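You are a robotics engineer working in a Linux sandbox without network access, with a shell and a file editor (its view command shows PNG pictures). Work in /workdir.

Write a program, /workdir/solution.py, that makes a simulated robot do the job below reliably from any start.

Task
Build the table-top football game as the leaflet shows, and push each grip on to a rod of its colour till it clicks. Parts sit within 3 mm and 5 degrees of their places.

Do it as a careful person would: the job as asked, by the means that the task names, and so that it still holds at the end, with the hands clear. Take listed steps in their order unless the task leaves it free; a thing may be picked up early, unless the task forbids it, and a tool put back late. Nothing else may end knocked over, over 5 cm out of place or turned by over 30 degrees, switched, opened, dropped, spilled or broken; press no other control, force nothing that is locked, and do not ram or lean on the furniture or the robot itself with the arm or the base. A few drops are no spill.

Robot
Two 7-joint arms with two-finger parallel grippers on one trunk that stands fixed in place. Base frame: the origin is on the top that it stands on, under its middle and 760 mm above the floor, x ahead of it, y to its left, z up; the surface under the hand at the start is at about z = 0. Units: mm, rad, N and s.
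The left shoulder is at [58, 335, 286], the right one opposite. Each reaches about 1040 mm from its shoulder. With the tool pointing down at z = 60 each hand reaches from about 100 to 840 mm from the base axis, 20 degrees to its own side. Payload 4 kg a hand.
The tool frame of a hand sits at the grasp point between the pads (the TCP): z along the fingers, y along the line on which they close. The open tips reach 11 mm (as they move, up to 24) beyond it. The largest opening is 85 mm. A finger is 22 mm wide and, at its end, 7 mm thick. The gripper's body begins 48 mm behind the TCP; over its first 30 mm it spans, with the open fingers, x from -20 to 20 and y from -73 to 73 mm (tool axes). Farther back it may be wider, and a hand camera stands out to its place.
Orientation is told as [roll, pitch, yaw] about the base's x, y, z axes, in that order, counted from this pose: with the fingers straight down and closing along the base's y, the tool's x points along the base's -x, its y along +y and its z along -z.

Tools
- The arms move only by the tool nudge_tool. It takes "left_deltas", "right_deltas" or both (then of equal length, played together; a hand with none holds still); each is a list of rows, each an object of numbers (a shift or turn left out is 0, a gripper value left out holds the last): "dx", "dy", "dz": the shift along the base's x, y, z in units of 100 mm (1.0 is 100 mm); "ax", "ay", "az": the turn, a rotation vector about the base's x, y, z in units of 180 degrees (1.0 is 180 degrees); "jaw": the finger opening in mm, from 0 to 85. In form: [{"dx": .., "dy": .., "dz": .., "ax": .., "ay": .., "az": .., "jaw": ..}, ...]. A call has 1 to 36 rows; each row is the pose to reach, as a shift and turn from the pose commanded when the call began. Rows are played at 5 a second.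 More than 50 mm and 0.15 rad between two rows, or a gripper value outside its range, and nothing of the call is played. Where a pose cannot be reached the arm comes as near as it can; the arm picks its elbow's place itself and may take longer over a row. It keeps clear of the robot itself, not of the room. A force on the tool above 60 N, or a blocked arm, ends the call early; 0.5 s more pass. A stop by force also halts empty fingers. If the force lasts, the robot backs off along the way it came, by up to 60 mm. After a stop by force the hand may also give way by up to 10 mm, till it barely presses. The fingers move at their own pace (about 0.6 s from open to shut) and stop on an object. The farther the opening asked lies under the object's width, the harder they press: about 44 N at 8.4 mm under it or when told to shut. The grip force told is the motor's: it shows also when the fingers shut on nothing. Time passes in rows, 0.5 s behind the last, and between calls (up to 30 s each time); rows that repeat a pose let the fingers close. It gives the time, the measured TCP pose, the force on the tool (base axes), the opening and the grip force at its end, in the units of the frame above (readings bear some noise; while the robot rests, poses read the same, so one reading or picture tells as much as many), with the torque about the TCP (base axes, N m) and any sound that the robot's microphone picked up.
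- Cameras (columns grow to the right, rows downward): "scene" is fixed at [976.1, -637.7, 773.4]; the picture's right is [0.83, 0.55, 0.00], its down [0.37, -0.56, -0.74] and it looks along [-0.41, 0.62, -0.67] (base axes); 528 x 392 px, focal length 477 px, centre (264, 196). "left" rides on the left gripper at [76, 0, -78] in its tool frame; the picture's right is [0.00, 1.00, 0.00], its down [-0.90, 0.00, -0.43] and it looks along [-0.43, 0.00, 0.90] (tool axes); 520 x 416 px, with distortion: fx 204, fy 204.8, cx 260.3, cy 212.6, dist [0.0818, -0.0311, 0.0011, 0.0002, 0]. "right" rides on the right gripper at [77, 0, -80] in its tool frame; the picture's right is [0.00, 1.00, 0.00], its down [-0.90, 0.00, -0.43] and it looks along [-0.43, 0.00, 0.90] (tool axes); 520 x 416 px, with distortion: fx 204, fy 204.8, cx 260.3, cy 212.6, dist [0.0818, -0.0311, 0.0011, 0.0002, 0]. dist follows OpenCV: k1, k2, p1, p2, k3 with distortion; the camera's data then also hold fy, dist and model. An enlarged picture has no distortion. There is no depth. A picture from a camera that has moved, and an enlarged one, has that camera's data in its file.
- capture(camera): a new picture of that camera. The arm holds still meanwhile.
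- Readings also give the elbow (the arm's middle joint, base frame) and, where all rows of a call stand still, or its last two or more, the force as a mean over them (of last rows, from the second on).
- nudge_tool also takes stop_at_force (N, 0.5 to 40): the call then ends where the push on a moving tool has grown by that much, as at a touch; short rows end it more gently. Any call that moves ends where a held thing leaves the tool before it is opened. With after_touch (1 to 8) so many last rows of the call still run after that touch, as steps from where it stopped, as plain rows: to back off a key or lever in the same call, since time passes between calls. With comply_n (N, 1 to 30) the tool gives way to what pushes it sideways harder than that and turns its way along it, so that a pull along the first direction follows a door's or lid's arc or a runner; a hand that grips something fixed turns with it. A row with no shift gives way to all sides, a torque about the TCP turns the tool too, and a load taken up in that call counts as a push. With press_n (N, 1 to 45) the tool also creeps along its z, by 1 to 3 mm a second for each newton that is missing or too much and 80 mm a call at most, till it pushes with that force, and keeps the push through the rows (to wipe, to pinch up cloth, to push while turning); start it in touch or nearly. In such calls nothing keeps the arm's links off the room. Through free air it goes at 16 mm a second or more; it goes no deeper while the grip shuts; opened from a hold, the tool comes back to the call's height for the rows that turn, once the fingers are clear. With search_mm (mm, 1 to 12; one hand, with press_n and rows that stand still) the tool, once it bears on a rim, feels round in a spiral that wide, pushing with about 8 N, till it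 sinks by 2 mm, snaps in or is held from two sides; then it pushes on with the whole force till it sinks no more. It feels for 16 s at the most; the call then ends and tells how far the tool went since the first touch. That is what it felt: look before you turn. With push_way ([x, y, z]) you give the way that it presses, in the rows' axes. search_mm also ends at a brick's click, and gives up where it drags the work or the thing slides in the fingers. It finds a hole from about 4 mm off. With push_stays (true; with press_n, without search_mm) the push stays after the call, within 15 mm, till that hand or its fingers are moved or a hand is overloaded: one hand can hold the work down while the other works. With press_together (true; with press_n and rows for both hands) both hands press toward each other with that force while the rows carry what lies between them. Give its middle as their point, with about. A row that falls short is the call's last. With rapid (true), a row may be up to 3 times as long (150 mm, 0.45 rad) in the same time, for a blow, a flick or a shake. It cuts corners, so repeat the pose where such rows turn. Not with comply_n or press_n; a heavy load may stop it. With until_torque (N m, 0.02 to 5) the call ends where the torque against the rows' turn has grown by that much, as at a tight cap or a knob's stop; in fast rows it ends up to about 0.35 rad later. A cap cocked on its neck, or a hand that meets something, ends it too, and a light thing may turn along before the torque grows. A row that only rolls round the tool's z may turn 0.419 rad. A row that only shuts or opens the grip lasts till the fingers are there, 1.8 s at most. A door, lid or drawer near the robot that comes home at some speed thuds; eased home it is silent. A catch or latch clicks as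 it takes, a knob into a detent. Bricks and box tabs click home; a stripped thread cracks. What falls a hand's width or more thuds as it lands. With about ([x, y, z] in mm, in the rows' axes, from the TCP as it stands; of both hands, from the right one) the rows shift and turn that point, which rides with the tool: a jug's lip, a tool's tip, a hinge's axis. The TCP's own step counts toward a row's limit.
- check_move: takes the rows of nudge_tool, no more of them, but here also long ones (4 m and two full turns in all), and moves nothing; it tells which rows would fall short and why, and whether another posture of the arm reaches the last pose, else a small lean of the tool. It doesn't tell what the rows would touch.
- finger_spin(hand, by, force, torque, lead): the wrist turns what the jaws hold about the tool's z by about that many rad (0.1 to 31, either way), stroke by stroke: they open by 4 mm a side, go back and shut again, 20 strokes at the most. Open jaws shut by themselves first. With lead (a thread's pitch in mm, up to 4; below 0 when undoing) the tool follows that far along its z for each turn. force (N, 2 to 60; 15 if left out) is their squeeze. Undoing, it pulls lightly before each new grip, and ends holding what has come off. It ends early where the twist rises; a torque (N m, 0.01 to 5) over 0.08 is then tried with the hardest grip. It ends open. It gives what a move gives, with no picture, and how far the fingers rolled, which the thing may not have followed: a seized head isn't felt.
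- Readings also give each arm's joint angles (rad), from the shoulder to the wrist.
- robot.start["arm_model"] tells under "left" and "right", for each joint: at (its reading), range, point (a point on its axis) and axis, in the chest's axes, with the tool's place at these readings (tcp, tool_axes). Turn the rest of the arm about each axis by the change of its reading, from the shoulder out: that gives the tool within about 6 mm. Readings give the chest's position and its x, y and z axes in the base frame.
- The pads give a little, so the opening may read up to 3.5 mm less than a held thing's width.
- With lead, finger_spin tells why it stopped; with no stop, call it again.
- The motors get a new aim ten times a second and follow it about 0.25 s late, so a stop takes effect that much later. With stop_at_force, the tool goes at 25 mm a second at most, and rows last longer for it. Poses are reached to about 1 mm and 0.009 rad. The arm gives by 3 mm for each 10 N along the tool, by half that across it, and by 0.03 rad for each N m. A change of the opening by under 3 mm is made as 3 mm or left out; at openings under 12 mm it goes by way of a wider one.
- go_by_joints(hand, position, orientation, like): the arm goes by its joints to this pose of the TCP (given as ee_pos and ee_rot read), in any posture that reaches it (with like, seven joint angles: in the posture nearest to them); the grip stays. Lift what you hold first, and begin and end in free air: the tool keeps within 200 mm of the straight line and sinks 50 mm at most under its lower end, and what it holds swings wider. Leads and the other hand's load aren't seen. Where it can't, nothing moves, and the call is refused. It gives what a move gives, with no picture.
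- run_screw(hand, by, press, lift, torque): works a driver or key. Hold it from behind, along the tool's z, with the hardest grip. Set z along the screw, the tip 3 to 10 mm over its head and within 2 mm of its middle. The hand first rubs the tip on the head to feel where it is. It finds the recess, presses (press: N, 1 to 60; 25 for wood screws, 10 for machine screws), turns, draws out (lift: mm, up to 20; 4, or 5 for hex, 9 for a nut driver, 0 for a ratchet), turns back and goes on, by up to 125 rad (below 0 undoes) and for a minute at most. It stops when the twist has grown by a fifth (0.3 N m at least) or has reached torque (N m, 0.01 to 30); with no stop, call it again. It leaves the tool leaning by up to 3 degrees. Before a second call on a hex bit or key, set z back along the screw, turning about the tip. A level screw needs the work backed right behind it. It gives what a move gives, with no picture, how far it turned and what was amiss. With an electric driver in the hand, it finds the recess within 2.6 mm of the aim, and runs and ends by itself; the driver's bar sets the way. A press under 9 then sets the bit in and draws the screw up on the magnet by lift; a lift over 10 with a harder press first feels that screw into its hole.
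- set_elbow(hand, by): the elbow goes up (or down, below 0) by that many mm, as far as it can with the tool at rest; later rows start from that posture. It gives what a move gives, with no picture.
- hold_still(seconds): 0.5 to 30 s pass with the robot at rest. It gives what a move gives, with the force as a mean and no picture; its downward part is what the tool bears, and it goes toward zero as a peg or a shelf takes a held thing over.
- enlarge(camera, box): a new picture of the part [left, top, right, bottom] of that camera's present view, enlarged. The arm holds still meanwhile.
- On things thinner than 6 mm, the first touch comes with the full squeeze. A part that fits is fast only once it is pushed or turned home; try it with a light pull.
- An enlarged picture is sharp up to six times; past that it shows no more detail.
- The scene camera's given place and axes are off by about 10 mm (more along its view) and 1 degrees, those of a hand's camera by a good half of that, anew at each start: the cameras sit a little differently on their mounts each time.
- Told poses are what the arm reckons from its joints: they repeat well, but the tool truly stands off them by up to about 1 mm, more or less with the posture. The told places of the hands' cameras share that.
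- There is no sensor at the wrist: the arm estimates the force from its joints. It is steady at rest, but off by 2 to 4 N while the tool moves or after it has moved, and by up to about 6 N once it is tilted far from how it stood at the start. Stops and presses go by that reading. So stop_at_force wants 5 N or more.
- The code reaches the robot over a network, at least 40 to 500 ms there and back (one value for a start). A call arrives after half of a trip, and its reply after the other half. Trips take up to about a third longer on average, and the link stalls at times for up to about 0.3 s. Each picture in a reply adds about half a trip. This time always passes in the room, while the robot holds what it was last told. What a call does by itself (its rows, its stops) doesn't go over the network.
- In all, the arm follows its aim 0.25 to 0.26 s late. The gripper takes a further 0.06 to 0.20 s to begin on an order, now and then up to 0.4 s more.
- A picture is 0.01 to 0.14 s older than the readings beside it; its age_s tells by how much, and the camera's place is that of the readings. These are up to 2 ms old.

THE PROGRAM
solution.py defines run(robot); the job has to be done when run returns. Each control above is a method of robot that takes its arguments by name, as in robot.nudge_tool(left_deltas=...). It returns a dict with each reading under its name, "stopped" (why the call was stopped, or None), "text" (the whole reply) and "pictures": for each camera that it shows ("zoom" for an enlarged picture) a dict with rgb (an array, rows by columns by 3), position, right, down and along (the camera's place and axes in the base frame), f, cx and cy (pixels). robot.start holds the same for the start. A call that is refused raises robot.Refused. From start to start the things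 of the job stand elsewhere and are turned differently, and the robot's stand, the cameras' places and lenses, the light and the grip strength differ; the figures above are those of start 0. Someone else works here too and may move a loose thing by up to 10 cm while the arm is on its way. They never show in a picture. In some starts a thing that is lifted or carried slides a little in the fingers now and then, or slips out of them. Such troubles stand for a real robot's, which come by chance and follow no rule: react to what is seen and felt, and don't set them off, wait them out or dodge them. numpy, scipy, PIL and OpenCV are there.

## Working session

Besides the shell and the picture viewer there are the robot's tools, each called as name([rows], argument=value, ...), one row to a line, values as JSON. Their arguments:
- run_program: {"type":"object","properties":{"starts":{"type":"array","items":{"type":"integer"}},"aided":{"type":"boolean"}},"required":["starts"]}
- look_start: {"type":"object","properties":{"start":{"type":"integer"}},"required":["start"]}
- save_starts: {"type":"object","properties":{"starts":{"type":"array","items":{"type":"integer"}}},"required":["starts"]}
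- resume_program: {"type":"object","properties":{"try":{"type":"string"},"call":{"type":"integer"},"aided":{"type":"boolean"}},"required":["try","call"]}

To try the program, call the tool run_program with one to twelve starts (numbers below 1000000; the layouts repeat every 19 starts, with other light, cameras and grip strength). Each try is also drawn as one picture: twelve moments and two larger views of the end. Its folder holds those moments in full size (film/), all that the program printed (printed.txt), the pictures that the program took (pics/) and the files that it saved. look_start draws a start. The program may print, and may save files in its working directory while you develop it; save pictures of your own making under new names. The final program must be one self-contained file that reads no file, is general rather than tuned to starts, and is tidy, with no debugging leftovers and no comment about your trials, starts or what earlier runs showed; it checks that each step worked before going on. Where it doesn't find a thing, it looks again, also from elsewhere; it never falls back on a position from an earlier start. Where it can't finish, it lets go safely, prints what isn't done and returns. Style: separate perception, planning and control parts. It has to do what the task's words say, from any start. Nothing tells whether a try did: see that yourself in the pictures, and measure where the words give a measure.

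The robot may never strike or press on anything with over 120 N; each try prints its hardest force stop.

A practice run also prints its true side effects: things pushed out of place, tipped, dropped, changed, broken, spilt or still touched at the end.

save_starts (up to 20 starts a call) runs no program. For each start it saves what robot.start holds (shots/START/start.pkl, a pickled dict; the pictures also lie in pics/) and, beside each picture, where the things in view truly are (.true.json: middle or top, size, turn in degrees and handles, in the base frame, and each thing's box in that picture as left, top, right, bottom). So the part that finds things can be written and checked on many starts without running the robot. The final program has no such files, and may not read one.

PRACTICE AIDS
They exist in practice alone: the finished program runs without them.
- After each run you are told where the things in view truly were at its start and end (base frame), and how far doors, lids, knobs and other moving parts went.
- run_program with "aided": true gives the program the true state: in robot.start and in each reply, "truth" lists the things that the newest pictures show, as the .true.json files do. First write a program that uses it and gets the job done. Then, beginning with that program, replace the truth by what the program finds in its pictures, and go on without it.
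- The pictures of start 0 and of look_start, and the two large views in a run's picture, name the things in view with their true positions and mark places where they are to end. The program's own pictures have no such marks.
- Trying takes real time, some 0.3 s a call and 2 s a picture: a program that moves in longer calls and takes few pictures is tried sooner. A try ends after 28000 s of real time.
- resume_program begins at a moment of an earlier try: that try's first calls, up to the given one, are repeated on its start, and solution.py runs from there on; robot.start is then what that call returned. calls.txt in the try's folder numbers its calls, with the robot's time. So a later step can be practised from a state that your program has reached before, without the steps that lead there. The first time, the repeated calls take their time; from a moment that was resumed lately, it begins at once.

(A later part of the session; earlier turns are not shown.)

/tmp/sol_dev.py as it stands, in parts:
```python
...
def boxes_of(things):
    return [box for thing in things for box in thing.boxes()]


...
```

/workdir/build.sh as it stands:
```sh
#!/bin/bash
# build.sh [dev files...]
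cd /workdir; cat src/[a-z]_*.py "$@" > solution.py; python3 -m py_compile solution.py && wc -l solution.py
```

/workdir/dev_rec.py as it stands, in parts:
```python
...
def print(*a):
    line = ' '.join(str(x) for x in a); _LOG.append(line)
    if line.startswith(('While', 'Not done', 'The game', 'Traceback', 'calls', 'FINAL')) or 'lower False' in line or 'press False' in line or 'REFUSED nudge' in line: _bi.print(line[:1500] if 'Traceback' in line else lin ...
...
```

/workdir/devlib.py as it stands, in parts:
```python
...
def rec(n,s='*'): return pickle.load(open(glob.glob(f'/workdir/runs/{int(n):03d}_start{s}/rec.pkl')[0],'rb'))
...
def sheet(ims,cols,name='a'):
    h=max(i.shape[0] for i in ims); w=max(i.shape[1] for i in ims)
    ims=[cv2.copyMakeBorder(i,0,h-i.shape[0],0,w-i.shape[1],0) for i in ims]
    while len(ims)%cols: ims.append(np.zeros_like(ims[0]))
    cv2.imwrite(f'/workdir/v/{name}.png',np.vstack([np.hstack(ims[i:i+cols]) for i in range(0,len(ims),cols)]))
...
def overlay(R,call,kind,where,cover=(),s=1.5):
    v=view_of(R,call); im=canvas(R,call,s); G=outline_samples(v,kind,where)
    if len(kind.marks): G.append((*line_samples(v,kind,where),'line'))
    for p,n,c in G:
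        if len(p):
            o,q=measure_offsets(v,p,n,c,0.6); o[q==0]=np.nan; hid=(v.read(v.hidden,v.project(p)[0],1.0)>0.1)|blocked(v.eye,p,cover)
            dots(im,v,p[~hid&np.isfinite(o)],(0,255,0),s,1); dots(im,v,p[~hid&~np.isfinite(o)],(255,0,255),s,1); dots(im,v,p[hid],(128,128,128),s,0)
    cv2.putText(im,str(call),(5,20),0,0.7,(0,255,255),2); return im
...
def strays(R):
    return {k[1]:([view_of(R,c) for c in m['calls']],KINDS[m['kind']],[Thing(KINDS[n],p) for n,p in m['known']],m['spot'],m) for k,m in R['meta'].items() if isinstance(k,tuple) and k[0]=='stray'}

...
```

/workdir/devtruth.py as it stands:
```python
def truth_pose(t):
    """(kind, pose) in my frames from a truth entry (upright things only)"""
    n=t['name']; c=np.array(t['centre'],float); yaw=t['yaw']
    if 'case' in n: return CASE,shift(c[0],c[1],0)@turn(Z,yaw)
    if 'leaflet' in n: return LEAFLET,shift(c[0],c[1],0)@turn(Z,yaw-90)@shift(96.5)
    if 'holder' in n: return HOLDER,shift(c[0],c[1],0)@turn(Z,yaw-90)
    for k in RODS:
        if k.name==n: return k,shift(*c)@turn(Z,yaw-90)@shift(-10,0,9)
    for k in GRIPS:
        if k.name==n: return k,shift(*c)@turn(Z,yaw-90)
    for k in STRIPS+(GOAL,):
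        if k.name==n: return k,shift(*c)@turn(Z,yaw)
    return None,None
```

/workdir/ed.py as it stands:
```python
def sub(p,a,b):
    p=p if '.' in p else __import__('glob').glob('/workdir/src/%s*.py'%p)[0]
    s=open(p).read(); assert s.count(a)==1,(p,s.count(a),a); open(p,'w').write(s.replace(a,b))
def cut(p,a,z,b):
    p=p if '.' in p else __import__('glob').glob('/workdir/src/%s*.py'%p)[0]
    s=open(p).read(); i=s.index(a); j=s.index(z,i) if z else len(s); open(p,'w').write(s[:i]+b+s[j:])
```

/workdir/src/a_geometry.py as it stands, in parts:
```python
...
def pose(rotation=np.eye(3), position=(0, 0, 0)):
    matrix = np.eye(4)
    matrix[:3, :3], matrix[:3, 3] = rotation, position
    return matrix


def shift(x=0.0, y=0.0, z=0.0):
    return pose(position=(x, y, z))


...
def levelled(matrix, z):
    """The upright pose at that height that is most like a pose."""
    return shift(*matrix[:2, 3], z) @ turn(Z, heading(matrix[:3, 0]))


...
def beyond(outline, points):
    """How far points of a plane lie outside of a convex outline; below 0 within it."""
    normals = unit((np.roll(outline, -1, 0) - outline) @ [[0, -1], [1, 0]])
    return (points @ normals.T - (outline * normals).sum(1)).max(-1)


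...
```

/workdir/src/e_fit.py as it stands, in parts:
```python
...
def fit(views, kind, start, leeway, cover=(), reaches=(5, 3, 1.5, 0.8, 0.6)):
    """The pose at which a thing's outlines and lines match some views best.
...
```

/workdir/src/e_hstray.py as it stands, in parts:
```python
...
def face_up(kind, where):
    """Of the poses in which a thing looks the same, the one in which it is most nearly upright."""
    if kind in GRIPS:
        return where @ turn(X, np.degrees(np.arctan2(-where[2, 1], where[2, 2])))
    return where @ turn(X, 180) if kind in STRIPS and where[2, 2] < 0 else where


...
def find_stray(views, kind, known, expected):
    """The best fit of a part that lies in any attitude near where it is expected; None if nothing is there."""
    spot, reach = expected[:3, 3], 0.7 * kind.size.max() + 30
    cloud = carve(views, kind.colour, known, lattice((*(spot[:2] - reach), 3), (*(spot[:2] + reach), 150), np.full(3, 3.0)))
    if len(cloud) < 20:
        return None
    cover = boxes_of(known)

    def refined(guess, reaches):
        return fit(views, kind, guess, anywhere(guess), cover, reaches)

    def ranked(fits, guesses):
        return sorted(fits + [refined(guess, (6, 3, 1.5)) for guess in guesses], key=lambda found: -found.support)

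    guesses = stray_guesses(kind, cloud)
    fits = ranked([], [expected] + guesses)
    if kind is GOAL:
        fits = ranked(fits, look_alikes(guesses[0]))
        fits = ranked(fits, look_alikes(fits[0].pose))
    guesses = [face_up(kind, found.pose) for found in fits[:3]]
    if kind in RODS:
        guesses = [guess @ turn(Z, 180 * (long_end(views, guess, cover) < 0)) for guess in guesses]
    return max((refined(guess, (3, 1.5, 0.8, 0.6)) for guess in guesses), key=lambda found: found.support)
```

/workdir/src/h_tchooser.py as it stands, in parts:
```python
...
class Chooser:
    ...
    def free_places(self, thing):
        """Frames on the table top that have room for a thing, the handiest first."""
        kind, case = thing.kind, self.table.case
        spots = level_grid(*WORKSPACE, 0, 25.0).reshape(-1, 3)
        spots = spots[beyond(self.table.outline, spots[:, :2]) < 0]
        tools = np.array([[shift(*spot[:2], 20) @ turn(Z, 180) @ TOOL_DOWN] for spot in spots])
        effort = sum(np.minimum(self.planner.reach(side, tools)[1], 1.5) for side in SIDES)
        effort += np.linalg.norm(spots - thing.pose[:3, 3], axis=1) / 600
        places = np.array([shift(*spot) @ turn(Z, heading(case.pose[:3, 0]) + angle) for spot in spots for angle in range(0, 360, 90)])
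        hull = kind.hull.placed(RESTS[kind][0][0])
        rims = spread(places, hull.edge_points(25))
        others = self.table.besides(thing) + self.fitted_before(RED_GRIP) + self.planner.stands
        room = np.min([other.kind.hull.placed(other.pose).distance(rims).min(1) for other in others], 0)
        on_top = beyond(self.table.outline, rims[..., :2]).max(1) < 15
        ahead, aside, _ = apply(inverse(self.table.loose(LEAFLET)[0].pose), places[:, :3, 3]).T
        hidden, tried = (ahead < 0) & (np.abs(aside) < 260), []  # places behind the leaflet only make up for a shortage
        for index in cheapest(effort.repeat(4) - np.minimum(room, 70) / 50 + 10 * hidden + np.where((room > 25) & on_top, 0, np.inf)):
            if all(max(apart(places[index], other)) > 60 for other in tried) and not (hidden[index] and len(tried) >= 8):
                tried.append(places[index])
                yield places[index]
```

```bash
cd /workdir; export OMP_NUM_THREADS=1; python3 - <<'E'
from ed import *
sub('h_tchooser','''        spots = spots[beyond(self.table.outline, spots[:, :2]) < 0]
''','''        spots = spots[(beyond(self.table.outline, spots[:, :2]) < 0) & (np.linalg.norm(spots, axis=1) > 220)]
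''')
E
grep -n "" runs/034_start89/log.txt | sed 's/  */ /g' | cut -c1-330 | head -50;  grep -B8 -A8 "press False" runs/034_start91/log.txt | sed 's/  */ /g' | cut -c1-200; grep -B6 -A9 "lower False" runs/034_start90/log.txt | sed 's/  */ /g' | cut -c1-200
```

```text
1: mount [ 8.19 4.27 -10.19 8.25 -9.72 -12.94] miss 1.9 (-0.1 0.3 0.3|0.5)
2: mount [ 2.39 -0.32 -0.84 9.06 -6.79 0.64] miss 1.2 (-0.6 1.1 0.1|0.5)
3: 36 refind_case case s0.99 v1.00 d[ 0.3 -0.3 -0.4 -0.1 0.1 0.5] err(-0.8 1.4 -0.4|0.5)
4: stock leaflet(0.5 -3.5 -0.4|0.0) reddefe(1.1 0.8 0.0|-0.5) redatta(1.1 0.8 -0.0|-0.6) bluedef(0.3 -0.1 -0.1|-0.4) blueatt(0.6 -0.2 0.0|-0.3) rodhold(0.5 0.4 0.0|-0.5) goal(0.0 1.2 -0.5|0.0) goal(0.3 0.5 -0.4|0.4) siderai(0.4 0.9 -0.1|-0.3) redendb(0.7 0.7 -0.1|-0.3) blueend(1.1 0.1 -0.0|-0.4) redgrip(-0.3 1.3 0.0|-179.2) redg
5: stock 
6: 78 spots side rail [array([ 627., -125., 14.])]
7: [94] stray side rail views 6 s0.60 at [ 622. -122. 6.] up [-0. -0.36 0.93] true [(622.0, -123.0, 6.0, 0)] 11s
8:== gathering fallen parts call 94 t 243
9: 98 best_from side rail s0.36 v0.64 d[ 0.9 -0.5 -0.1 0. -0.3 0.7] err(-0.2 0.2 0.2|0.4)
10: 98 best_from side rail s0.39 v0.63 d[ 1.7 0.1 0.1 0. -0. 0. ] err(-0.9 -0.5 0.2|-0.3)
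11:While gathering fallen parts: the side rail is not where it was.
12: 103 refind_case case s0.99 v1.00 d[ 0.7 -0.1 -0.1 -0. 0.1 0.5] err(-0.4 1.2 -0.1|0.5)
13: stock leaflet(1.1 8.5 0.0|2.0) reddefe(0.3 0.0 -0.0|-0.4) bluedef(0.9 0.4 -0.1|-0.6) blueatt(1.5 0.3 -0.0|-0.7) rodhold(-0.3 -0.4 0.0|-0.4) goal(0.2 -0.0 -0.5|-0.1) goal(0.2 0.4 -0.5|0.4) siderai(0.1 0.6 0.1|-0.4) siderai(0.3 0.4 0.0|-0.3) redendb(0.2 -0.0 -0.1|-0.3) blueend(0.2 -0.2 -0.0|-0.4) redgrip(-0.4 0.9 -0.0|-179.5) 
14: stock 
15: [160] stray side rail views 6 s0.77 at [ 622. -122. 5.] up [0. 0.03 1. ] true [(622.0, -123.0, 6.0, 0)] 11s
16: 160 spots red attack rod [array([ 164., -557., 47.])]
17: [174] stray red attack rod views 6 s0.63 at [ 166. -559. 44.] up [ 0. -0. 1.] true [(173.0, -566.0, 34.0, 90)] 13s
18:== making room round the case call 174 t 464
19: 176 best_from red grip s0.83 v1.00 d[ 0.3 -0.4 -0. -0. -0. 0.1] err(-0.9 1.1 -0.1|-179.3)
20: 176 best_from red grip s0.83 v1.00 d[ 0.3 -0.4 -0. -0. -0. 0.1] err(-0.9 1.1 -0.1|-179.4)
21: 176 best_from red grip s0.98 v1.00 d[0. 0.3 0. 0. 0. 0. ] err(-0.6 1.0 -0.0|0.5)
22: 176 best_from red grip s0.98 v1.00 d[0. 0.4 0. 0. 0. 0. ] err(-0.6 1.0 0.0|0.5)
23: 180 best_from red grip s0.89 v1.00 d[ 0. -0.4 0.2 -0. -0. -0. ] err(-0.6 0.7 0.2|0.5)
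24: 180 best_from red grip s0.89 v1.00 d[ 0. -0.4 0.2 -0. -0. -0. ] err(-0.6 0.7 0.2|0.5)
25: 180 best_from red grip s0.62 v1.00 d[ 0.8 0.4 -0.2 0. 0. -0.1] err(-1.4 0.6 -0.2|-179.6)
26: 180 best_from red grip s0.62 v1.00 d[ 0.8 0.4 -0.2 0. -0. -0.1] err(-1.4 0.6 -0.2|-179.6)
27: took right cost 1.7 lean 0 open +6 width 15.6 to [ 500. -100. 8.]
28: 185 check_load red grip s0.92 v0.60 d[-0.5 -0.2 -0.1 -0. 0. -0.1] err(-1.1 0.9 0.0|0.4)
29: lower True [ 0.59 0.37 -0.23] [-0.1 -1. 4. ]
30: 194 best_from blue grip s0.82 v1.00 d[ 0.2 0.2 0.1 -0. -0. -0.4] err(0.7 -0.4 0.0|-0.2)
31: 194 best_from blue grip s0.82 v1.00 d[ 0.2 0.2 0. -0. -0. -0.4] err(0.7 -0.4 -0.0|-0.2)
32: 194 best_from blue grip s0.73 v1.00 d[ 0.1 -0.2 0.2 -0. -0. 0.1] err(0.3 -0.4 0.2|-179.7)
33: 194 best_from blue grip s0.75 v1.00 d[ 0.1 -0.2 0.2 -0. -0. -0. ] err(0.4 -0.4 0.1|-179.8)
34: took right cost 1.3 lean 12 open +14 width 40.0 to [450. 175. 8.]
35: 200 check_load blue grip s0.70 v0.67 d[ 0.1 -0.1 0.2 0. -0.1 0.1] err(-1.1 -1.4 0.5|-0.3)
36: lower True [-0.09 -0.03 0.46] [-1.6 0.6 2.1]
37:== fitting the goal call 205 t 558
38: 213 best_from goal s0.87 v1.00 d[0.3 0.2 0.6 0. 0.2 0.1] err(0.5 0.2 0.1|0.0)
39: 213 best_from goal s0.87 v1.00 d[0.3 0.2 0.6 0. 0.2 0.1] err(0.5 0.2 0.1|0.0)
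40: 213 best_from goal s0.38 v1.00 d[-0.5 -0.2 0.6 0. -0.2 0.1] err(0.6 0.2 0.1|180.0)
41: 213 best_from goal s0.38 v1.00 d[-0.5 -0.2 0.6 0. -0.2 0.1] err(0.6 0.2 0.1|180.0)
42: took left cost 0.3 lean 0 open +14 width 54.8 to [ 347. -203. 33.]
43: 218 check_case case s0.98 v0.73 d[-0.1 -0.6 1. -0. -0. 0. ] err(-0.5 0.5 0.9|0.5)
44: 220 check_load goal s0.47 v0.74 d[ 0.2 -0.3 0.3 0.3 0.5 -0. ] err(0.1 -0.9 1.2|-0.5)
45: lower True [0.49 0.15 0.1 ] [-0.1 1.6 1.3]
46: 226 sits goal s0.86 v0.96 d[ 0. 0.2 -0.3 -0. 0.2 0.1] err(1.1 -0.2 0.3|-0.4)
47:== fitting the goal call 226 t 614
48: 233 best_from goal s0.85 v1.00 d[ 0.6 0.3 0.3 -0.1 -0.2 0.1] err(0.8 0.7 -0.2|0.5)
49: 233 best_from goal s0.84 v1.00 d[ 0.6 0.3 0.3 -0.1 -0.2 0.1] err(0.8 0.7 -0.1|0.5)
50: 233 best_from goal s0.53 v1.00 d[-0.7 -0.3 0.3 0. 0.1 0.1] err(0.9 0.7 -0.2|-179.5)
 334 check_rod red defence rod s0.55 v0.62 d[-0.7 -1.1 0. -2.4 0. -0.1] err(-0.4 -2.6 0.4|-0.1)
 334 check_rod red defence rod s0.55 v0.62 d[ 4.3 -1. 0. -2.3 0. -0.1] err(-0.4 -2.6 0.5|-0.1)
 334 check_rod red defence rod s0.54 v0.62 d[-5.6 -1. 0. -2. 0. -0.1] err(-0.3 -2.6 0.4|-0.1)
 334 check_rod red defence rod s0.55 v0.61 d[ 9.2 -1.1 0.1 -2.4 0. -0.1] err(-0.5 -2.6 0.5|-0.1)
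 334 check_rod red defence rod s0.30 v0.65 d[-0.4 -2.6 0. -2.7 0. 0. ] err(9.9 -4.1 0.5|0.0)
 334 check_rod red defence rod s0.62 v0.62 d[ -0. -0.9 0. -20.3 -0. -0.1] err(-0.0 -2.5 0.1|-0.1)
 337 check_rod red defence rod s0.89 v0.14 d[-0.4 -0.6 -0.1 -0.4 0. 0.2] err(-0.4 -2.1 0.4|0.2)
 338 check_load red grip s0.88 v0.49 d[ 0.2 -0. -0.2 -0. 0.5 -0.1] err(1.0 -1.8 -2.1|-0.2 tilt 92)
 press False 0 4 8 11 1
 346 check_rod red defence rod s0.87 v0.13 d[-2.1 -0.8 -0. -0.7 0. 0.1] err(-0.3 -1.7 0.4|0.0)
 347 check_load red grip s0.92 v0.49 d[ 0.2 -0. -0.2 -0. 0.5 -0.1] err(0.9 -1.7 -1.7|-0.6 tilt 92)
 [357 nudge_tool] None | heard: snap
 press True 2 2 2 2 2 2 2 6 9 -0
 360 check_rod red defence rod s0.63 v0.23 d[-0.9 -0.5 0.2 -7.4 -0. 0.3] err(-0.5 -0.7 -0.4|0.3)
== pushing a grip on to the red attack rod call 366 t 760
 372 best_from red grip s0.76 v1.00 d[ 0.7 -0.5 0.1 -0. 0. -0.1] err(0.3 -1.7 0.2|-179.5)
 372 best_from red grip s0.76 v1.00 d[ 0.7 -0.5 0.1 -0. 0. -0.1] err(0.3 -1.7 0.2|-179.5)
 262 best_from red end bar s0.95 v1.00 d[-0. -0.5 0.1 -0. 0. -0.1] err(-0.3 -0.3 -0.0|0.5)
 262 best_from red end bar s0.95 v1.00 d[-0. -0.5 0.1 -0. 0. -0.1] err(-0.3 -0.3 -0.0|0.5)
 took left cost 0.7 lean 0 open +14 width 16.0 to [ 526. -167. 73.]
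 269 check_case case s0.98 v0.74 d[-0. -0.4 0.1 0.1 -0. -0.1] err(0.4 -1.4 1.0|-0.0)
 271 check_load red end bar s0.90 v0.57 d[-0.1 0.1 -2.1 -0. -0.2 -0.1] err(1.0 0.1 -2.1|-0.3)
 274 check_load red end bar s0.85 v0.54 d[ 0.2 0.4 0.7 -0. 0.5 -0.1] err(1.2 -0.2 1.2|-0.0)
 lower False [-0.13 0.72 28.33] [ 0.6 -2.1 -2.7]
 277 check_case case s0.98 v0.72 d[-0.4 0.2 -0.4 0. 0. -0. ] err(0.0 -1.1 0.6|-0.0)
 279 check_load red end bar s0.87 v0.57 d[ 0.3 0.1 -0.5 -0. -0.4 0. ] err(0.8 0.1 -0.3|0.3 tilt 1)
 282 check_load red end bar s0.85 v0.56 d[ 0.2 0.2 -0.2 -0. -0.2 -0. ] err(1.2 0.3 0.1|-0.1)
 lower True [-0.05 0.21 -0.57] [ 1. -3.8 -2.3]
 287 sits red end bar s0.71 v0.83 d[-0.7 -0.3 -0.2 0. -0. -0.1] err(1.8 -0.5 0.7|-0.2)
== pushing a grip on to the red defence rod call 287 t 613
 295 best_from red grip s0.87 v1.00 d[-0.1 0.2 0.2 -0. -0. 0.4] err(0.9 1.6 0.2|-0.2)
 295 best_from red grip s0.87 v1.00 d[-0.1 0.2 0.2 -0. -0. 0.4] err(0.9 1.6 0.2|-0.2)
 295 best_from red grip s0.60 v1.00 d[ 1.3 -0.2 -0.1 0. -0. 0.4] err(-0.2 1.6 -0.1|179.8)
```

```bash
cd /workdir; export OMP_NUM_THREADS=1; cat > t_lv.py <<'E'
from devlib import *
R=rec(34,89); V,kind,known,spot,m=strays(R)[94]; cover=boxes_of(known)
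f=find_stray(V,kind,known,shift(*spot)); print(f.support,f.pose[:3,3],f.pose[2,:3])
g=levelled(f.pose,kind.rest)
for lee in (anywhere,on_table):
    h=fit(V,kind,g,lee(g),cover,(3,1.5,0.8,0.6)); print(h.support,h.pose[:3,3],h.pose[2,:3])
sheet([overlay(R,c,kind,h.pose,cover,s=0.8) for c in m['calls'][:6]],3)
E
python3 t_lv.py
```

```text
0.5999018750635247 [ 621.7  -122.24    6.15] [-0.   -0.36  0.93]
0.8301180278091131 [ 622.02 -122.14    5.45] [-0.   -0.03  1.  ]
0.8352328474195185 [ 622.01 -122.13    5.47] [-0. -0.  1.]
```

View /workdir/v/a.png

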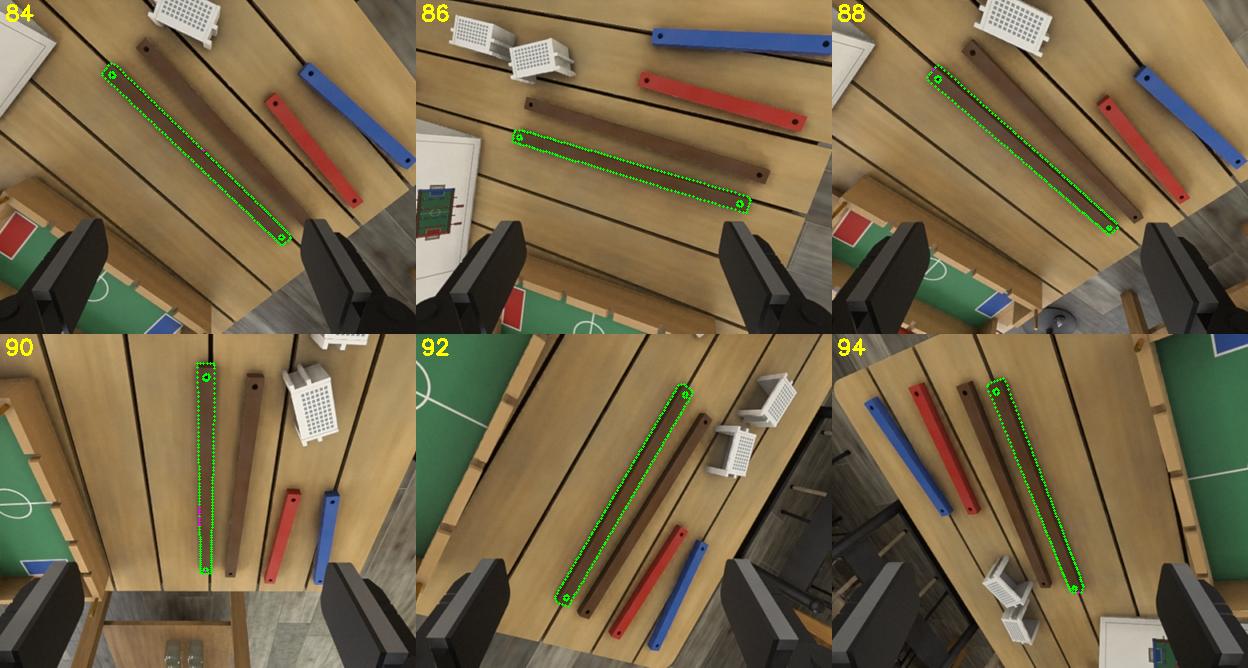

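```bash
cd /workdir; export OMP_NUM_THREADS=1; python3 - <<'E'
from ed import *
sub('e_hstray','''    guesses = [face_up(kind, found.pose) for found in fits[:3]]
''','''    guesses = [face_up(kind, found.pose) for found in fits[:3]] + [levelled(fits[0].pose, kind.rest)]
''')
E
python3 t_lv.py; (python3 t_plan.py 4 12 0 > v/p1.txt &  python3 t_plan.py 13 15 7 > v/p2.txt; wait); cat v/p1.txt v/p2.txt; ./build.sh devtruth.py dev_rec.py; cp -r src bak/src_l
```

```text
0.8302655130513116 [ 622.02 -122.14    5.45] [-0.   -0.03  1.  ]
0.8358948458769253 [ 622.02 -122.14    5.45] [-0.   -0.03  1.  ]
0.8352643909083632 [ 622.01 -122.14    5.47] [-0. -0.  1.]
4 EARLY red grip r0->[500.  75.] EARLY blue grip r35+6!5.6->[425. 150.] <138:10> r0 <158:3> r24 <0:27> r0 <0:8> r0 <0:25> r12 <60:16> r0 <127:20> r0 <127:20> r0 RELAY l35!3.6->[650.  25.] <89:10> l24 <120:18> r12!2.7 <92:10> r0/0b17 RELAY r0->[500.  75.] <60:10> r0/0b12 <89:18> l12/12b0 RELAY r12->[600. -50.] <57:18> l12/12b0 86s
12 EARLY red grip r0->[475. 125.] <138:10> r0 <158:3> r24 <0:27> r0 <0:8> r0 <0:29> r0 <60:16> r0 <127:20> r0 <127:20> r0 RELAY l35!2.9->[650.   0.] <92:14> r0 <127:16> r24 <92:10> r0/0b12 RELAY r0->[475. 125.] <60:10> r0/0b12 <92:10> l0/0b0 <57:18> l12/12b0 70s
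0 <138:10> l0 <138:10> l0 <0:27> r0 <0:8> r0 <0:29> r0 <40:9> r0 <127:20> l0 <138:8> l12 <92:14> l0 <92:14> l0 <100:10> r0/0b0 <60:7> r0/12b0 <92:10> r0/0b0 <60:10> l0/0b0 54s
13 EARLY blue grip r12->[425. 150.] <60:10> l0 <138:10> r0 <0:27> r0 <40:15> r12 <0:25> r12 <40:9> r12 <127:20> r0 <127:20> r0 <127:16> r24 <120:20> r12 <92:10> r0/12b0 RELAY r0->[ 575. -100.] <60:10> r0/0b17 <100:9> l0/24b0 RELAY l24!3.4->[500. -75.] <60:10> l0/12b0 87s
15 EARLY side rail r0->[250.  50.] <138:10> r0 <158:8> r12 <0:27> r0 <0:8> r0 <0:29> r0 <60:16> r0 <127:20> r0 <127:20> r0 RELAY l45!4.8->[625. -50.] <92:14> r0 <120:18> r12 <92:10> r0/0b17 <60:10> r0/0b12 <89:18> l12/12b0 <57:18> l12/12b0 61s
7 EARLY red grip r12->[ 450. -225.] <80:9> l12 <60:10> l0 <0:27> r0 <0:8> r0 <0:29> r0 <40:9> r12 <60:2> l12 <127:20> l0 <92:14> l0 <100:13> l12 <100:7> r12/17b0 <100:8> r12/27b0!2.5 <92:10> r0/12b12 RELAY r24->[ 450. -175.] <90:16> l0/12b12 56s
2564 solution.py
```

run_program(starts=[88,107,99,108,102,77,78,79], aided=true)

```text
start 88: the program ran to its end; ended at 1195 s after 554 calls; force stops 0; side effects: none; picture: runs/035_start88/film.png
truly, at the start (base frame, mm): football game case middle [495.0, -318.0, 41.0], turned 45.0 degrees; red defence rod middle [258.0, -591.0, 34.0], turned 35.0 degrees; blue attack rod middle [320.0, -522.0, 34.0], turned -145.0 degrees; red attack rod middle [221.0, -616.0, 34.0], turned 35.0 degrees; blue defence rod middle [283.0, -548.0, 34.0], turned -145.0 degrees; goal middle [596.0, 67.0, 21.0], turned 47.0 degrees; side rail middle [644.0, -177.0, 6.0], turned 133.0 degrees; red end bar middle [796.0, -136.0, 6.0], turned 130.0 degrees; goal middle [717.0, 60.0, 21.0], turned 35.0 degrees; side rail middle [628.0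, -51.0, 6.0], turned 132.0 degrees; blue end bar middle [842.0, -65.0, 6.0], turned 141.0 degrees; red grip middle [524.0, -470.0, 8.0], turned 32.0 degrees; blue grip middle [278.0, -362.0, 8.0], turned -133.0 degrees; red grip middle [478.0, -511.0, 8.0], turned 52.0 degrees; blue grip middle [330.0, -290.0, 8.0], turned -165.0 degrees; football game leaflet middle [307.0, -91.0, 133.0], turned 47.0 degrees
truly, at the end (base frame, mm): football game case middle [495.0, -318.0, 41.0], turned 45.0 degrees; red defence rod middle [439.0, -389.0, 40.0], turned 45.0 degrees; blue attack rod middle [466.0, -333.0, 40.0], turned -135.0 degrees; red attack rod middle [523.0, -304.0, 40.0], turned 45.0 degrees; blue defence rod middle [552.0, -248.0, 40.0], turned -135.0 degrees; goal middle [387.0, -426.0, 33.0], turned -135.0 degrees; side rail middle [439.0, -262.0, 60.0], turned 45.0 degrees; red end bar middle [395.0, -419.0, 72.0], turned -45.0 degrees; goal middle [603.0, -210.0, 33.0], turned 45.0 degrees; side rail middle [552.0, -375.0, 60.0], turned 45.0 degrees; blue end bar middle [596.0, -217.0, 72.0], turned 135.0 degrees; red grip middle [606.0, -386.0, 49.0], turned 45.0 degrees; blue grip middle [384.0, -250.0, 49.0], turned -135.0 degrees; red grip middle [522.0, -472.0, 49.0], turned 45.0 degrees; blue grip middle [469.0, -166.0, 49.0], turned -135.0 degrees; rod holder middle [271.0, -569.0, 23.0], turned 35.0 degrees
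  lower False [ 0.27  0.15 27.99] [-2.2  0.4 -0.4]
  lower False [ 0.18  0.73 28.2 ] [-1.6  2.3 -1.9]
  lower False [ 0.79  0.41 28.05] [-3.2  1.2 -2.2]
  lower False [-0.04  0.66 27.49] [ 0.1  2.4 -2.3]
While fitting the red end bar: the red end bar does not go down into its place.
The game is built.
calls 554 cpu 128

start 107: the program ran to its end; ended at 1503 s after 690 calls; force stops 0; side effects: none; picture: runs/035_start107/film.png
truly, at the start (base frame, mm): football game case middle [495.0, -318.0, 41.0], turned 45.0 degrees; red defence rod middle [258.0, -590.0, 34.0], turned 35.0 degrees; blue attack rod middle [320.0, -522.0, 34.0], turned -145.0 degrees; red attack rod middle [222.0, -616.0, 34.0], turned 35.0 degrees; blue defence rod middle [284.0, -548.0, 34.0], turned -145.0 degrees; goal middle [596.0, 67.0, 21.0], turned 47.0 degrees; side rail middle [644.0, -177.0, 6.0], turned 133.0 degrees; red end bar middle [796.0, -136.0, 6.0], turned 130.0 degrees; goal middle [717.0, 60.0, 21.0], turned 35.0 degrees; side rail middle [628.0, -51.0, 6.0], turned 132.0 degrees; blue end bar middle [842.0, -65.0, 6.0], turned 141.0 degrees; red grip middle [524.0, -469.0, 8.0], turned 32.0 degrees; blue grip middle [278.0, -362.0, 8.0], turned -133.0 degrees; red grip middle [478.0, -511.0, 8.0], turned 52.0 degrees; blue grip middle [330.0, -290.0, 8.0], turned -165.0 degrees; football game leaflet middle [307.0, -91.0, 133.0], turned 47.0 degrees
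truly, at the end (base frame, mm): football game case middle [495.0, -318.0, 41.0], turned 45.0 degrees; red defence rod middle [439.0, -389.0, 40.0], turned 45.0 degrees; blue attack rod middle [466.0, -332.0, 40.0], turned -135.0 degrees; red attack rod middle [524.0, -304.0, 40.0], turned 45.0 degrees; blue defence rod middle [551.0, -247.0, 40.0], turned -135.0 degrees; goal middle [387.0, -427.0, 33.0], turned -135.0 degrees; side rail middle [439.0, -262.0, 60.0], turned 45.0 degrees; red end bar middle [394.0, -419.0, 72.0], turned -45.0 degrees; goal middle [603.0, -210.0, 33.0], turned 45.0 degrees; side rail middle [552.0, -375.0, 60.0], turned 45.0 degrees; blue end bar middle [596.0, -218.0, 72.0], turned 135.0 degrees; red grip middle [606.0, -387.0, 49.0], turned 45.0 degrees; blue grip middle [383.0, -250.0, 49.0], turned -135.0 degrees; red grip middle [522.0, -472.0, 49.0], turned 45.0 degrees; blue grip middle [469.0, -164.0, 49.0], turned -135.0 degrees; rod holder middle [271.0, -569.0, 23.0], turned 35.0 degrees
While fitting the goal: the right hand did not get to [ 614. -201.  111.]: stopped in row 
  lower False [-0.12  0.05 19.48] [ 0.  -0.5 -2.9]
While fitting the blue end bar: the right hand did not get to [651.  -2.  71.]: stopped in
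The game is built.
calls 690 cpu 207

start 99: the program ran to its end; ended at 1129 s after 542 calls; force stops 0; side effects: none; picture: runs/035_start99/film.png
truly, at the start (base frame, mm): football game case middle [495.0, -389.0, 41.0], turned 45.0 degrees; red defence rod middle [186.0, -572.0, 34.0], turned 51.0 degrees; blue attack rod middle [228.0, -489.0, 34.0], turned -129.0 degrees; red attack rod middle [158.0, -607.0, 34.0], turned 51.0 degrees; blue defence rod middle [199.0, -524.0, 34.0], turned -129.0 degrees; goal middle [584.0, -3.0, 21.0], turned 45.0 degrees; side rail middle [693.0, -258.0, 6.0], turned 132.0 degrees; red end bar middle [776.0, -200.0, 6.0], turned 126.0 degrees; goal middle [652.0, 30.0, 21.0], turned 52.0 degrees; side rail middle [689.0, -195.0, 6.0], turned 135.0 degrees; blue end bar middle [828.0, -152.0, 6.0], turned 140.0 degrees; red grip middle [597.0, -528.0, 8.0], turned 37.0 degrees; blue grip middle [270.0, -436.0, 8.0], turned -135.0 degrees; red grip middle [535.0, -572.0, 8.0], turned 25.0 degrees; blue grip middle [396.0, -311.0, 8.0], turned -102.0 degrees; football game leaflet middle [308.0, -169.0, 133.0], turned 44.0 degrees
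truly, at the end (base frame, mm): football game case middle [496.0, -389.0, 41.0], turned 45.0 degrees; red defence rod middle [440.0, -460.0, 40.0], turned 45.0 degrees; blue attack rod middle [468.0, -403.0, 40.0], turned -135.0 degrees; red attack rod middle [525.0, -375.0, 40.0], turned 45.0 degrees; blue defence rod middle [553.0, -318.0, 40.0], turned -135.0 degrees; goal middle [387.0, -497.0, 33.0], turned -135.0 degrees; side rail middle [552.0, -446.0, 60.0], turned 45.0 degrees; red end bar middle [395.0, -490.0, 72.0], turned 135.0 degrees; goal middle [604.0, -281.0, 33.0], turned 45.0 degrees; side rail middle [439.0, -332.0, 60.0], turned 45.0 degrees; blue end bar middle [597.0, -288.0, 72.0], turned 135.0 degrees; red grip middle [522.0, -542.0, 49.0], turned 45.0 degrees; blue grip middle [385.0, -320.0, 49.0], turned -135.0 degrees; red grip middle [607.0, -459.0, 49.0], turned 45.0 degrees; blue grip middle [470.0, -235.0, 49.0], turned -135.0 degrees; rod holder middle [193.0, -547.0, 23.0], turned 51.0 degrees
The game is built.
calls 542 cpu 145

start 108: the program ran to its end; ended at 1070 s after 484 calls; force stops 0; side effects: none; picture: runs/035_start108/film.png
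truly, at the start (base frame, mm): football game case middle [461.0, -305.0, 41.0], turned -42.0 degrees; red defence rod middle [200.0, -530.0, 34.0], turned 54.0 degrees; blue attack rod middle [238.0, -446.0, 34.0], turned -126.0 degrees; red attack rod middle [174.0, -566.0, 34.0], turned 54.0 degrees; blue defence rod middle [211.0, -482.0, 34.0], turned -126.0 degrees; goal middle [607.0, 34.0, 21.0], turned 66.0 degrees; side rail middle [622.0, -123.0, 6.0], turned 135.0 degrees; red end bar middle [756.0, -113.0, 6.0], turned 132.0 degrees; goal middle [555.0, 103.0, 21.0], turned 42.0 degrees; side rail middle [658.0, -100.0, 6.0], turned 133.0 degrees; blue end bar middle [802.0, -71.0, 6.0], turned 142.0 degrees; red grip middle [381.0, -479.0, 8.0], turned 39.0 degrees; blue grip middle [304.0, -348.0, 8.0], turned -135.0 degrees; red grip middle [445.0, -463.0, 8.0], turned 37.0 degrees; blue grip middle [272.0, -288.0, 8.0], turned -135.0 degrees; football game leaflet middle [245.0, -68.0, 133.0], turned 45.0 degrees
truly, at the end (base frame, mm): football game case middle [462.0, -304.0, 41.0], turned -42.0 degrees; red defence rod middle [388.0, -252.0, 40.0], turned -42.0 degrees; blue attack rod middle [445.0, -277.0, 40.0], turned 138.0 degrees; red attack rod middle [477.0, -332.0, 40.0], turned -42.0 degrees; blue defence rod middle [536.0, -357.0, 40.0], turned 138.0 degrees; goal middle [347.0, -203.0, 33.0], turned 138.0 degrees; side rail middle [408.0, -365.0, 60.0], turned 138.0 degrees; red end bar middle [355.0, -209.0, 72.0], turned 48.0 degrees; goal middle [576.0, -406.0, 33.0], turned -42.0 degrees; side rail middle [515.0, -245.0, 60.0], turned 138.0 degrees; blue end bar middle [569.0, -399.0, 72.0], turned 48.0 degrees; red grip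 middle [399.0, -420.0, 49.0], turned -42.0 degrees; blue grip middle [614.0, -270.0, 49.0], turned 138.0 degrees; red grip middle [310.0, -340.0, 49.0], turned -42.0 degrees; blue grip middle [523.0, -190.0, 49.0], turned 138.0 degrees
The game is built.
calls 484 cpu 139

start 102: the program ran to its end; ended at 906 s after 478 calls; force stops 0; side effects: none; picture: runs/035_start102/film.png
truly, at the start (base frame, mm): football game case middle [625.0, 25.0, 41.0], turned 90.0 degrees; red defence rod middle [666.0, -333.0, 34.0], turned 83.0 degrees; blue attack rod middle [656.0, -241.0, 34.0], turned -97.0 degrees; red attack rod middle [661.0, -378.0, 34.0], turned 83.0 degrees; blue defence rod middle [651.0, -286.0, 34.0], turned -97.0 degrees; goal middle [495.0, 352.0, 21.0], turned 89.0 degrees; side rail middle [599.0, 252.0, 6.0], turned 178.0 degrees; red end bar middle [702.0, 344.0, 6.0], turned -179.0 degrees; goal middle [479.0, 433.0, 21.0], turned 120.0 degrees; side rail middle [638.0, 302.0, 6.0], turned -177.0 degrees; blue end bar middle [728.0, 425.0, 6.0], turned 158.0 degrees; red grip middle [770.0, -92.0, 8.0], turned 120.0 degrees; blue grip middle [380.0, -131.0, 8.0], turned -67.0 degrees; red grip middle [791.0, -163.0, 8.0], turned 52.0 degrees; blue grip middle [474.0, -62.0, 8.0], turned -87.0 degrees; football game leaflet middle [330.0, 118.0, 133.0], turned 91.0 degrees
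truly, at the end (base frame, mm): football game case middle [625.0, 26.0, 41.0], turned 90.0 degrees; red defence rod middle [636.0, -65.0, 40.0], turned 90.0 degrees; blue attack rod middle [616.0, -5.0, 40.0], turned -90.0 degrees; red attack rod middle [635.0, 55.0, 40.0], turned 90.0 degrees; blue defence rod middle [614.0, 115.0, 40.0], turned -90.0 degrees; goal middle [624.0, 178.0, 33.0], turned 91.0 degrees; side rail middle [705.0, 26.0, 60.0], turned -90.0 degrees; red end bar middle [625.0, -117.0, 72.0], turned -180.0 degrees; goal middle [626.0, -128.0, 33.0], turned -90.0 degrees; side rail middle [546.0, 25.0, 60.0], turned -90.0 degrees; blue end bar middle [625.0, 169.0, 72.0], turned -180.0 degrees; red grip middle [753.0, -64.0, 49.0], turned 90.0 degrees; blue grip middle [499.0, -5.0, 49.0], turned -90.0 degrees; red grip middle [752.0, 56.0, 49.0], turned 90.0 degrees; blue grip middle [497.0, 115.0, 49.0], turned -90.0 degrees
  lower False [-0.15 -0.   54.6 ] [ 0.   0.9 -1.8]
The game is built.
calls 478 cpu 121

start 77: the program ran to its end; ended at 968 s after 462 calls; force stops 0; side effects: none; picture: runs/035_start77/film.png
truly, at the start (base frame, mm): football game case middle [475.0, 25.0, 41.0], turned 90.0 degrees; red defence rod middle [468.0, -305.0, 34.0], turned 91.0 degrees; blue attack rod middle [446.0, -215.0, 34.0], turned -89.0 degrees; red attack rod middle [468.0, -350.0, 34.0], turned 91.0 degrees; blue defence rod middle [447.0, -260.0, 34.0], turned -89.0 degrees; goal middle [369.0, 360.0, 21.0], turned 93.0 degrees; side rail middle [460.0, 253.0, 6.0], turned -177.0 degrees; red end bar middle [634.0, 90.0, 6.0], turned -107.0 degrees; goal middle [259.0, 367.0, 21.0], turned 66.0 degrees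; side rail middle [508.0, 304.0, 6.0], turned -177.0 degrees; blue end bar middle [568.0, 365.0, 6.0], turned -168.0 degrees; red grip middle [644.0, -64.0, 8.0], turned 98.0 degrees; blue grip middle [344.0, -80.0, 8.0], turned -77.0 degrees; red grip middle [647.0, -198.0, 8.0], turned 117.0 degrees; blue grip middle [338.0, -119.0, 8.0], turned -87.0 degrees; rod holder middle [457.0, -282.0, 23.0], turned 91.0 degrees
truly, at the end (base frame, mm): football game case middle [475.0, 25.0, 41.0], turned 90.0 degrees; red defence rod middle [485.0, -65.0, 40.0], turned 90.0 degrees; blue attack rod middle [465.0, -5.0, 40.0], turned -90.0 degrees; red attack rod middle [485.0, 55.0, 40.0], turned 90.0 degrees; blue defence rod middle [464.0, 116.0, 40.0], turned -90.0 degrees; goal middle [475.0, -128.0, 33.0], turned -90.0 degrees; side rail middle [395.0, 25.0, 60.0], turned 90.0 degrees; red end bar middle [475.0, -117.0, 72.0], turned 180.0 degrees; goal middle [476.0, 179.0, 33.0], turned 90.0 degrees; side rail middle [555.0, 25.0, 60.0], turned 90.0 degrees; blue end bar middle [475.0, 169.0, 72.0], turned 180.0 degrees; red grip middle [602.0, -65.0, 49.0], turned 90.0 degrees; blue grip middle [347.0, 116.0, 49.0], turned -90.0 degrees; red grip middle [602.0, 55.0, 49.0], turned 90.0 degrees; blue grip middle [348.0, -5.0, 49.0], turned -90.0 degrees
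The game is built.
calls 462 cpu 117

start 78: the program ran to its end; ended at 1293 s after 634 calls; force stops 0; side effects: none; picture: runs/035_start78/film.png
truly, at the start (base frame, mm): football game case middle [525.0, 25.0, 41.0], turned 90.0 degrees; red defence rod middle [439.0, -346.0, 34.0], turned 96.0 degrees; blue attack rod middle [410.0, -258.0, 34.0], turned -84.0 degrees; red attack rod middle [444.0, -390.0, 34.0], turned 96.0 degrees; blue defence rod middle [415.0, -303.0, 34.0], turned -84.0 degrees; goal middle [336.0, 386.0, 21.0], turned 77.0 degrees; side rail middle [552.0, 237.0, 6.0], turned -177.0 degrees; red end bar middle [608.0, 367.0, 6.0], turned -174.0 degrees; goal middle [450.0, 413.0, 21.0], turned 105.0 degrees; side rail middle [407.0, 312.0, 6.0], turned -177.0 degrees; blue end bar middle [604.0, 439.0, 6.0], turned 174.0 degrees; red grip middle [704.0, -89.0, 8.0], turned 89.0 degrees; blue grip middle [373.0, -160.0, 8.0], turned -91.0 degrees; red grip middle [679.0, -161.0, 8.0], turned 103.0 degrees; blue grip middle [401.0, -61.0, 8.0], turned -122.0 degrees; football game leaflet middle [235.0, 40.0, 133.0], turned 90.0 degrees
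truly, at the end (base frame, mm): football game case middle [525.0, 25.0, 41.0], turned 90.0 degrees; red defence rod middle [535.0, -66.0, 40.0], turned 90.0 degrees; blue attack rod middle [515.0, -6.0, 40.0], turned -90.0 degrees; red attack rod middle [535.0, 55.0, 40.0], turned 90.0 degrees; blue defence rod middle [515.0, 115.0, 40.0], turned -90.0 degrees; goal middle [525.0, 178.0, 33.0], turned 90.0 degrees; side rail middle [445.0, 24.0, 60.0], turned 90.0 degrees; red end bar middle [526.0, -118.0, 72.0], turned -180.0 degrees; goal middle [526.0, -128.0, 33.0], turned -90.0 degrees; side rail middle [606.0, 25.0, 60.0], turned -90.0 degrees; blue end bar middle [525.0, 168.0, 72.0], turned -180.0 degrees; red grip middle [652.0, 54.0, 49.0], turned 90.0 degrees; blue grip middle [398.0, -6.0, 49.0], turned -90.0 degrees; red grip middle [652.0, -65.0, 49.0], turned 90.0 degrees; blue grip middle [398.0, 115.0, 49.0], turned -90.0 degrees
While fitting the side rail: the left hand did not get to [613. 239.  71.]: stopped in row
While fitting the side rail: the fingers did not get hold of the side rail.
While fitting the side rail: the left hand did not get to [446.  84. 173.]: stopped in row
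The game is built.
calls 634 cpu 174

start 79: the program ran to its end; ended at 1739 s after 636 calls; force stops 0; side effects: none; picture: runs/035_start79/film.png
truly, at the start (base frame, mm): football game case middle [475.0, -25.0, 41.0], turned 90.0 degrees; red defence rod middle [504.0, -353.0, 34.0], turned 96.0 degrees; blue attack rod middle [475.0, -266.0, 34.0], turned -84.0 degrees; red attack rod middle [508.0, -398.0, 34.0], turned 96.0 degrees; blue defence rod middle [479.0, -310.0, 34.0], turned -84.0 degrees; goal middle [348.0, 327.0, 21.0], turned 87.0 degrees; side rail middle [503.0, 186.0, 6.0], turned -178.0 degrees; red end bar middle [547.0, 320.0, 6.0], turned 176.0 degrees; goal middle [338.0, 405.0, 21.0], turned 86.0 degrees; side rail middle [389.0, 270.0, 6.0], turned -178.0 degrees; blue end bar middle [565.0, 399.0, 6.0], turned -174.0 degrees; red grip middle [596.0, -77.0, 8.0], turned 60.0 degrees; blue grip middle [324.0, -133.0, 8.0], turned -69.0 degrees; red grip middle [645.0, -239.0, 8.0], turned 54.0 degrees; blue grip middle [327.0, -170.0, 8.0], turned -90.0 degrees; rod holder middle [492.0, -332.0, 23.0], turned 96.0 degrees
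truly, at the end (base frame, mm): football game case middle [498.0, -74.0, 41.0], turned 63.0 degrees; red defence rod middle [466.0, -159.0, 41.0], turned 63.0 degrees; blue attack rod middle [469.0, -93.0, 40.0], turned -117.0 degrees; red attack rod middle [519.0, -51.0, 40.0], turned 63.0 degrees; blue defence rod middle [528.0, 11.0, 40.0], turned -117.0 degrees; goal middle [567.0, 63.0, 33.0], turned 63.0 degrees; side rail middle [569.0, -110.0, 61.0], turned -117.0 degrees; red end bar middle [433.0, -201.0, 73.0], turned 153.0 degrees; goal middle [429.0, -211.0, 33.0], turned -116.0 degrees; side rail middle [426.0, -37.0, 60.0], turned 63.0 degrees; blue end bar middle [562.0, 53.0, 72.0], turned 153.0 degrees; red grip middle [626.0, -49.0, 8.0], turned -180.0 degrees; blue grip middle [324.0, -133.0, 8.0], turned -69.0 degrees; red grip middle [571.0, -212.0, 50.0], turned 63.0 degrees; blue grip middle [351.0, 25.0, 8.0], turned -117.0 degrees
  lower False [-0.09  0.19 40.54] [-0.1 -1.1 -0.3]
  lower False [ 0.25  0.87 40.85] [-0.6 -2.1 -6.2]
While fitting the side rail: the right hand did not get to [594. -44. 216.]: stopped in ro
  lower False [ 0.35 -0.2  40.66] [ 0.6 -0.8  0. ]
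While pushing a grip on to the red attack rod: no hand can get the red grip from where it 
While pushing a grip on to the red attack rod: no hand can get the red grip from where it 
While pushing a grip on to the red attack rod: no hand can get the red grip from where it 
While pushing a grip on to the red attack rod: no hand can get the red grip from where it 
While pushing a grip on to the red attack rod: no hand can get the red grip from where it 
While pushing a grip on to the red attack rod: no hand can get the red grip from where it 
While pushing a grip on to the red attack rod: no hand can get the red grip from where it 
Not done: pushing a grip on to the red attack rod; pushing a grip on to the blue defence r
calls 636 cpu 407
```

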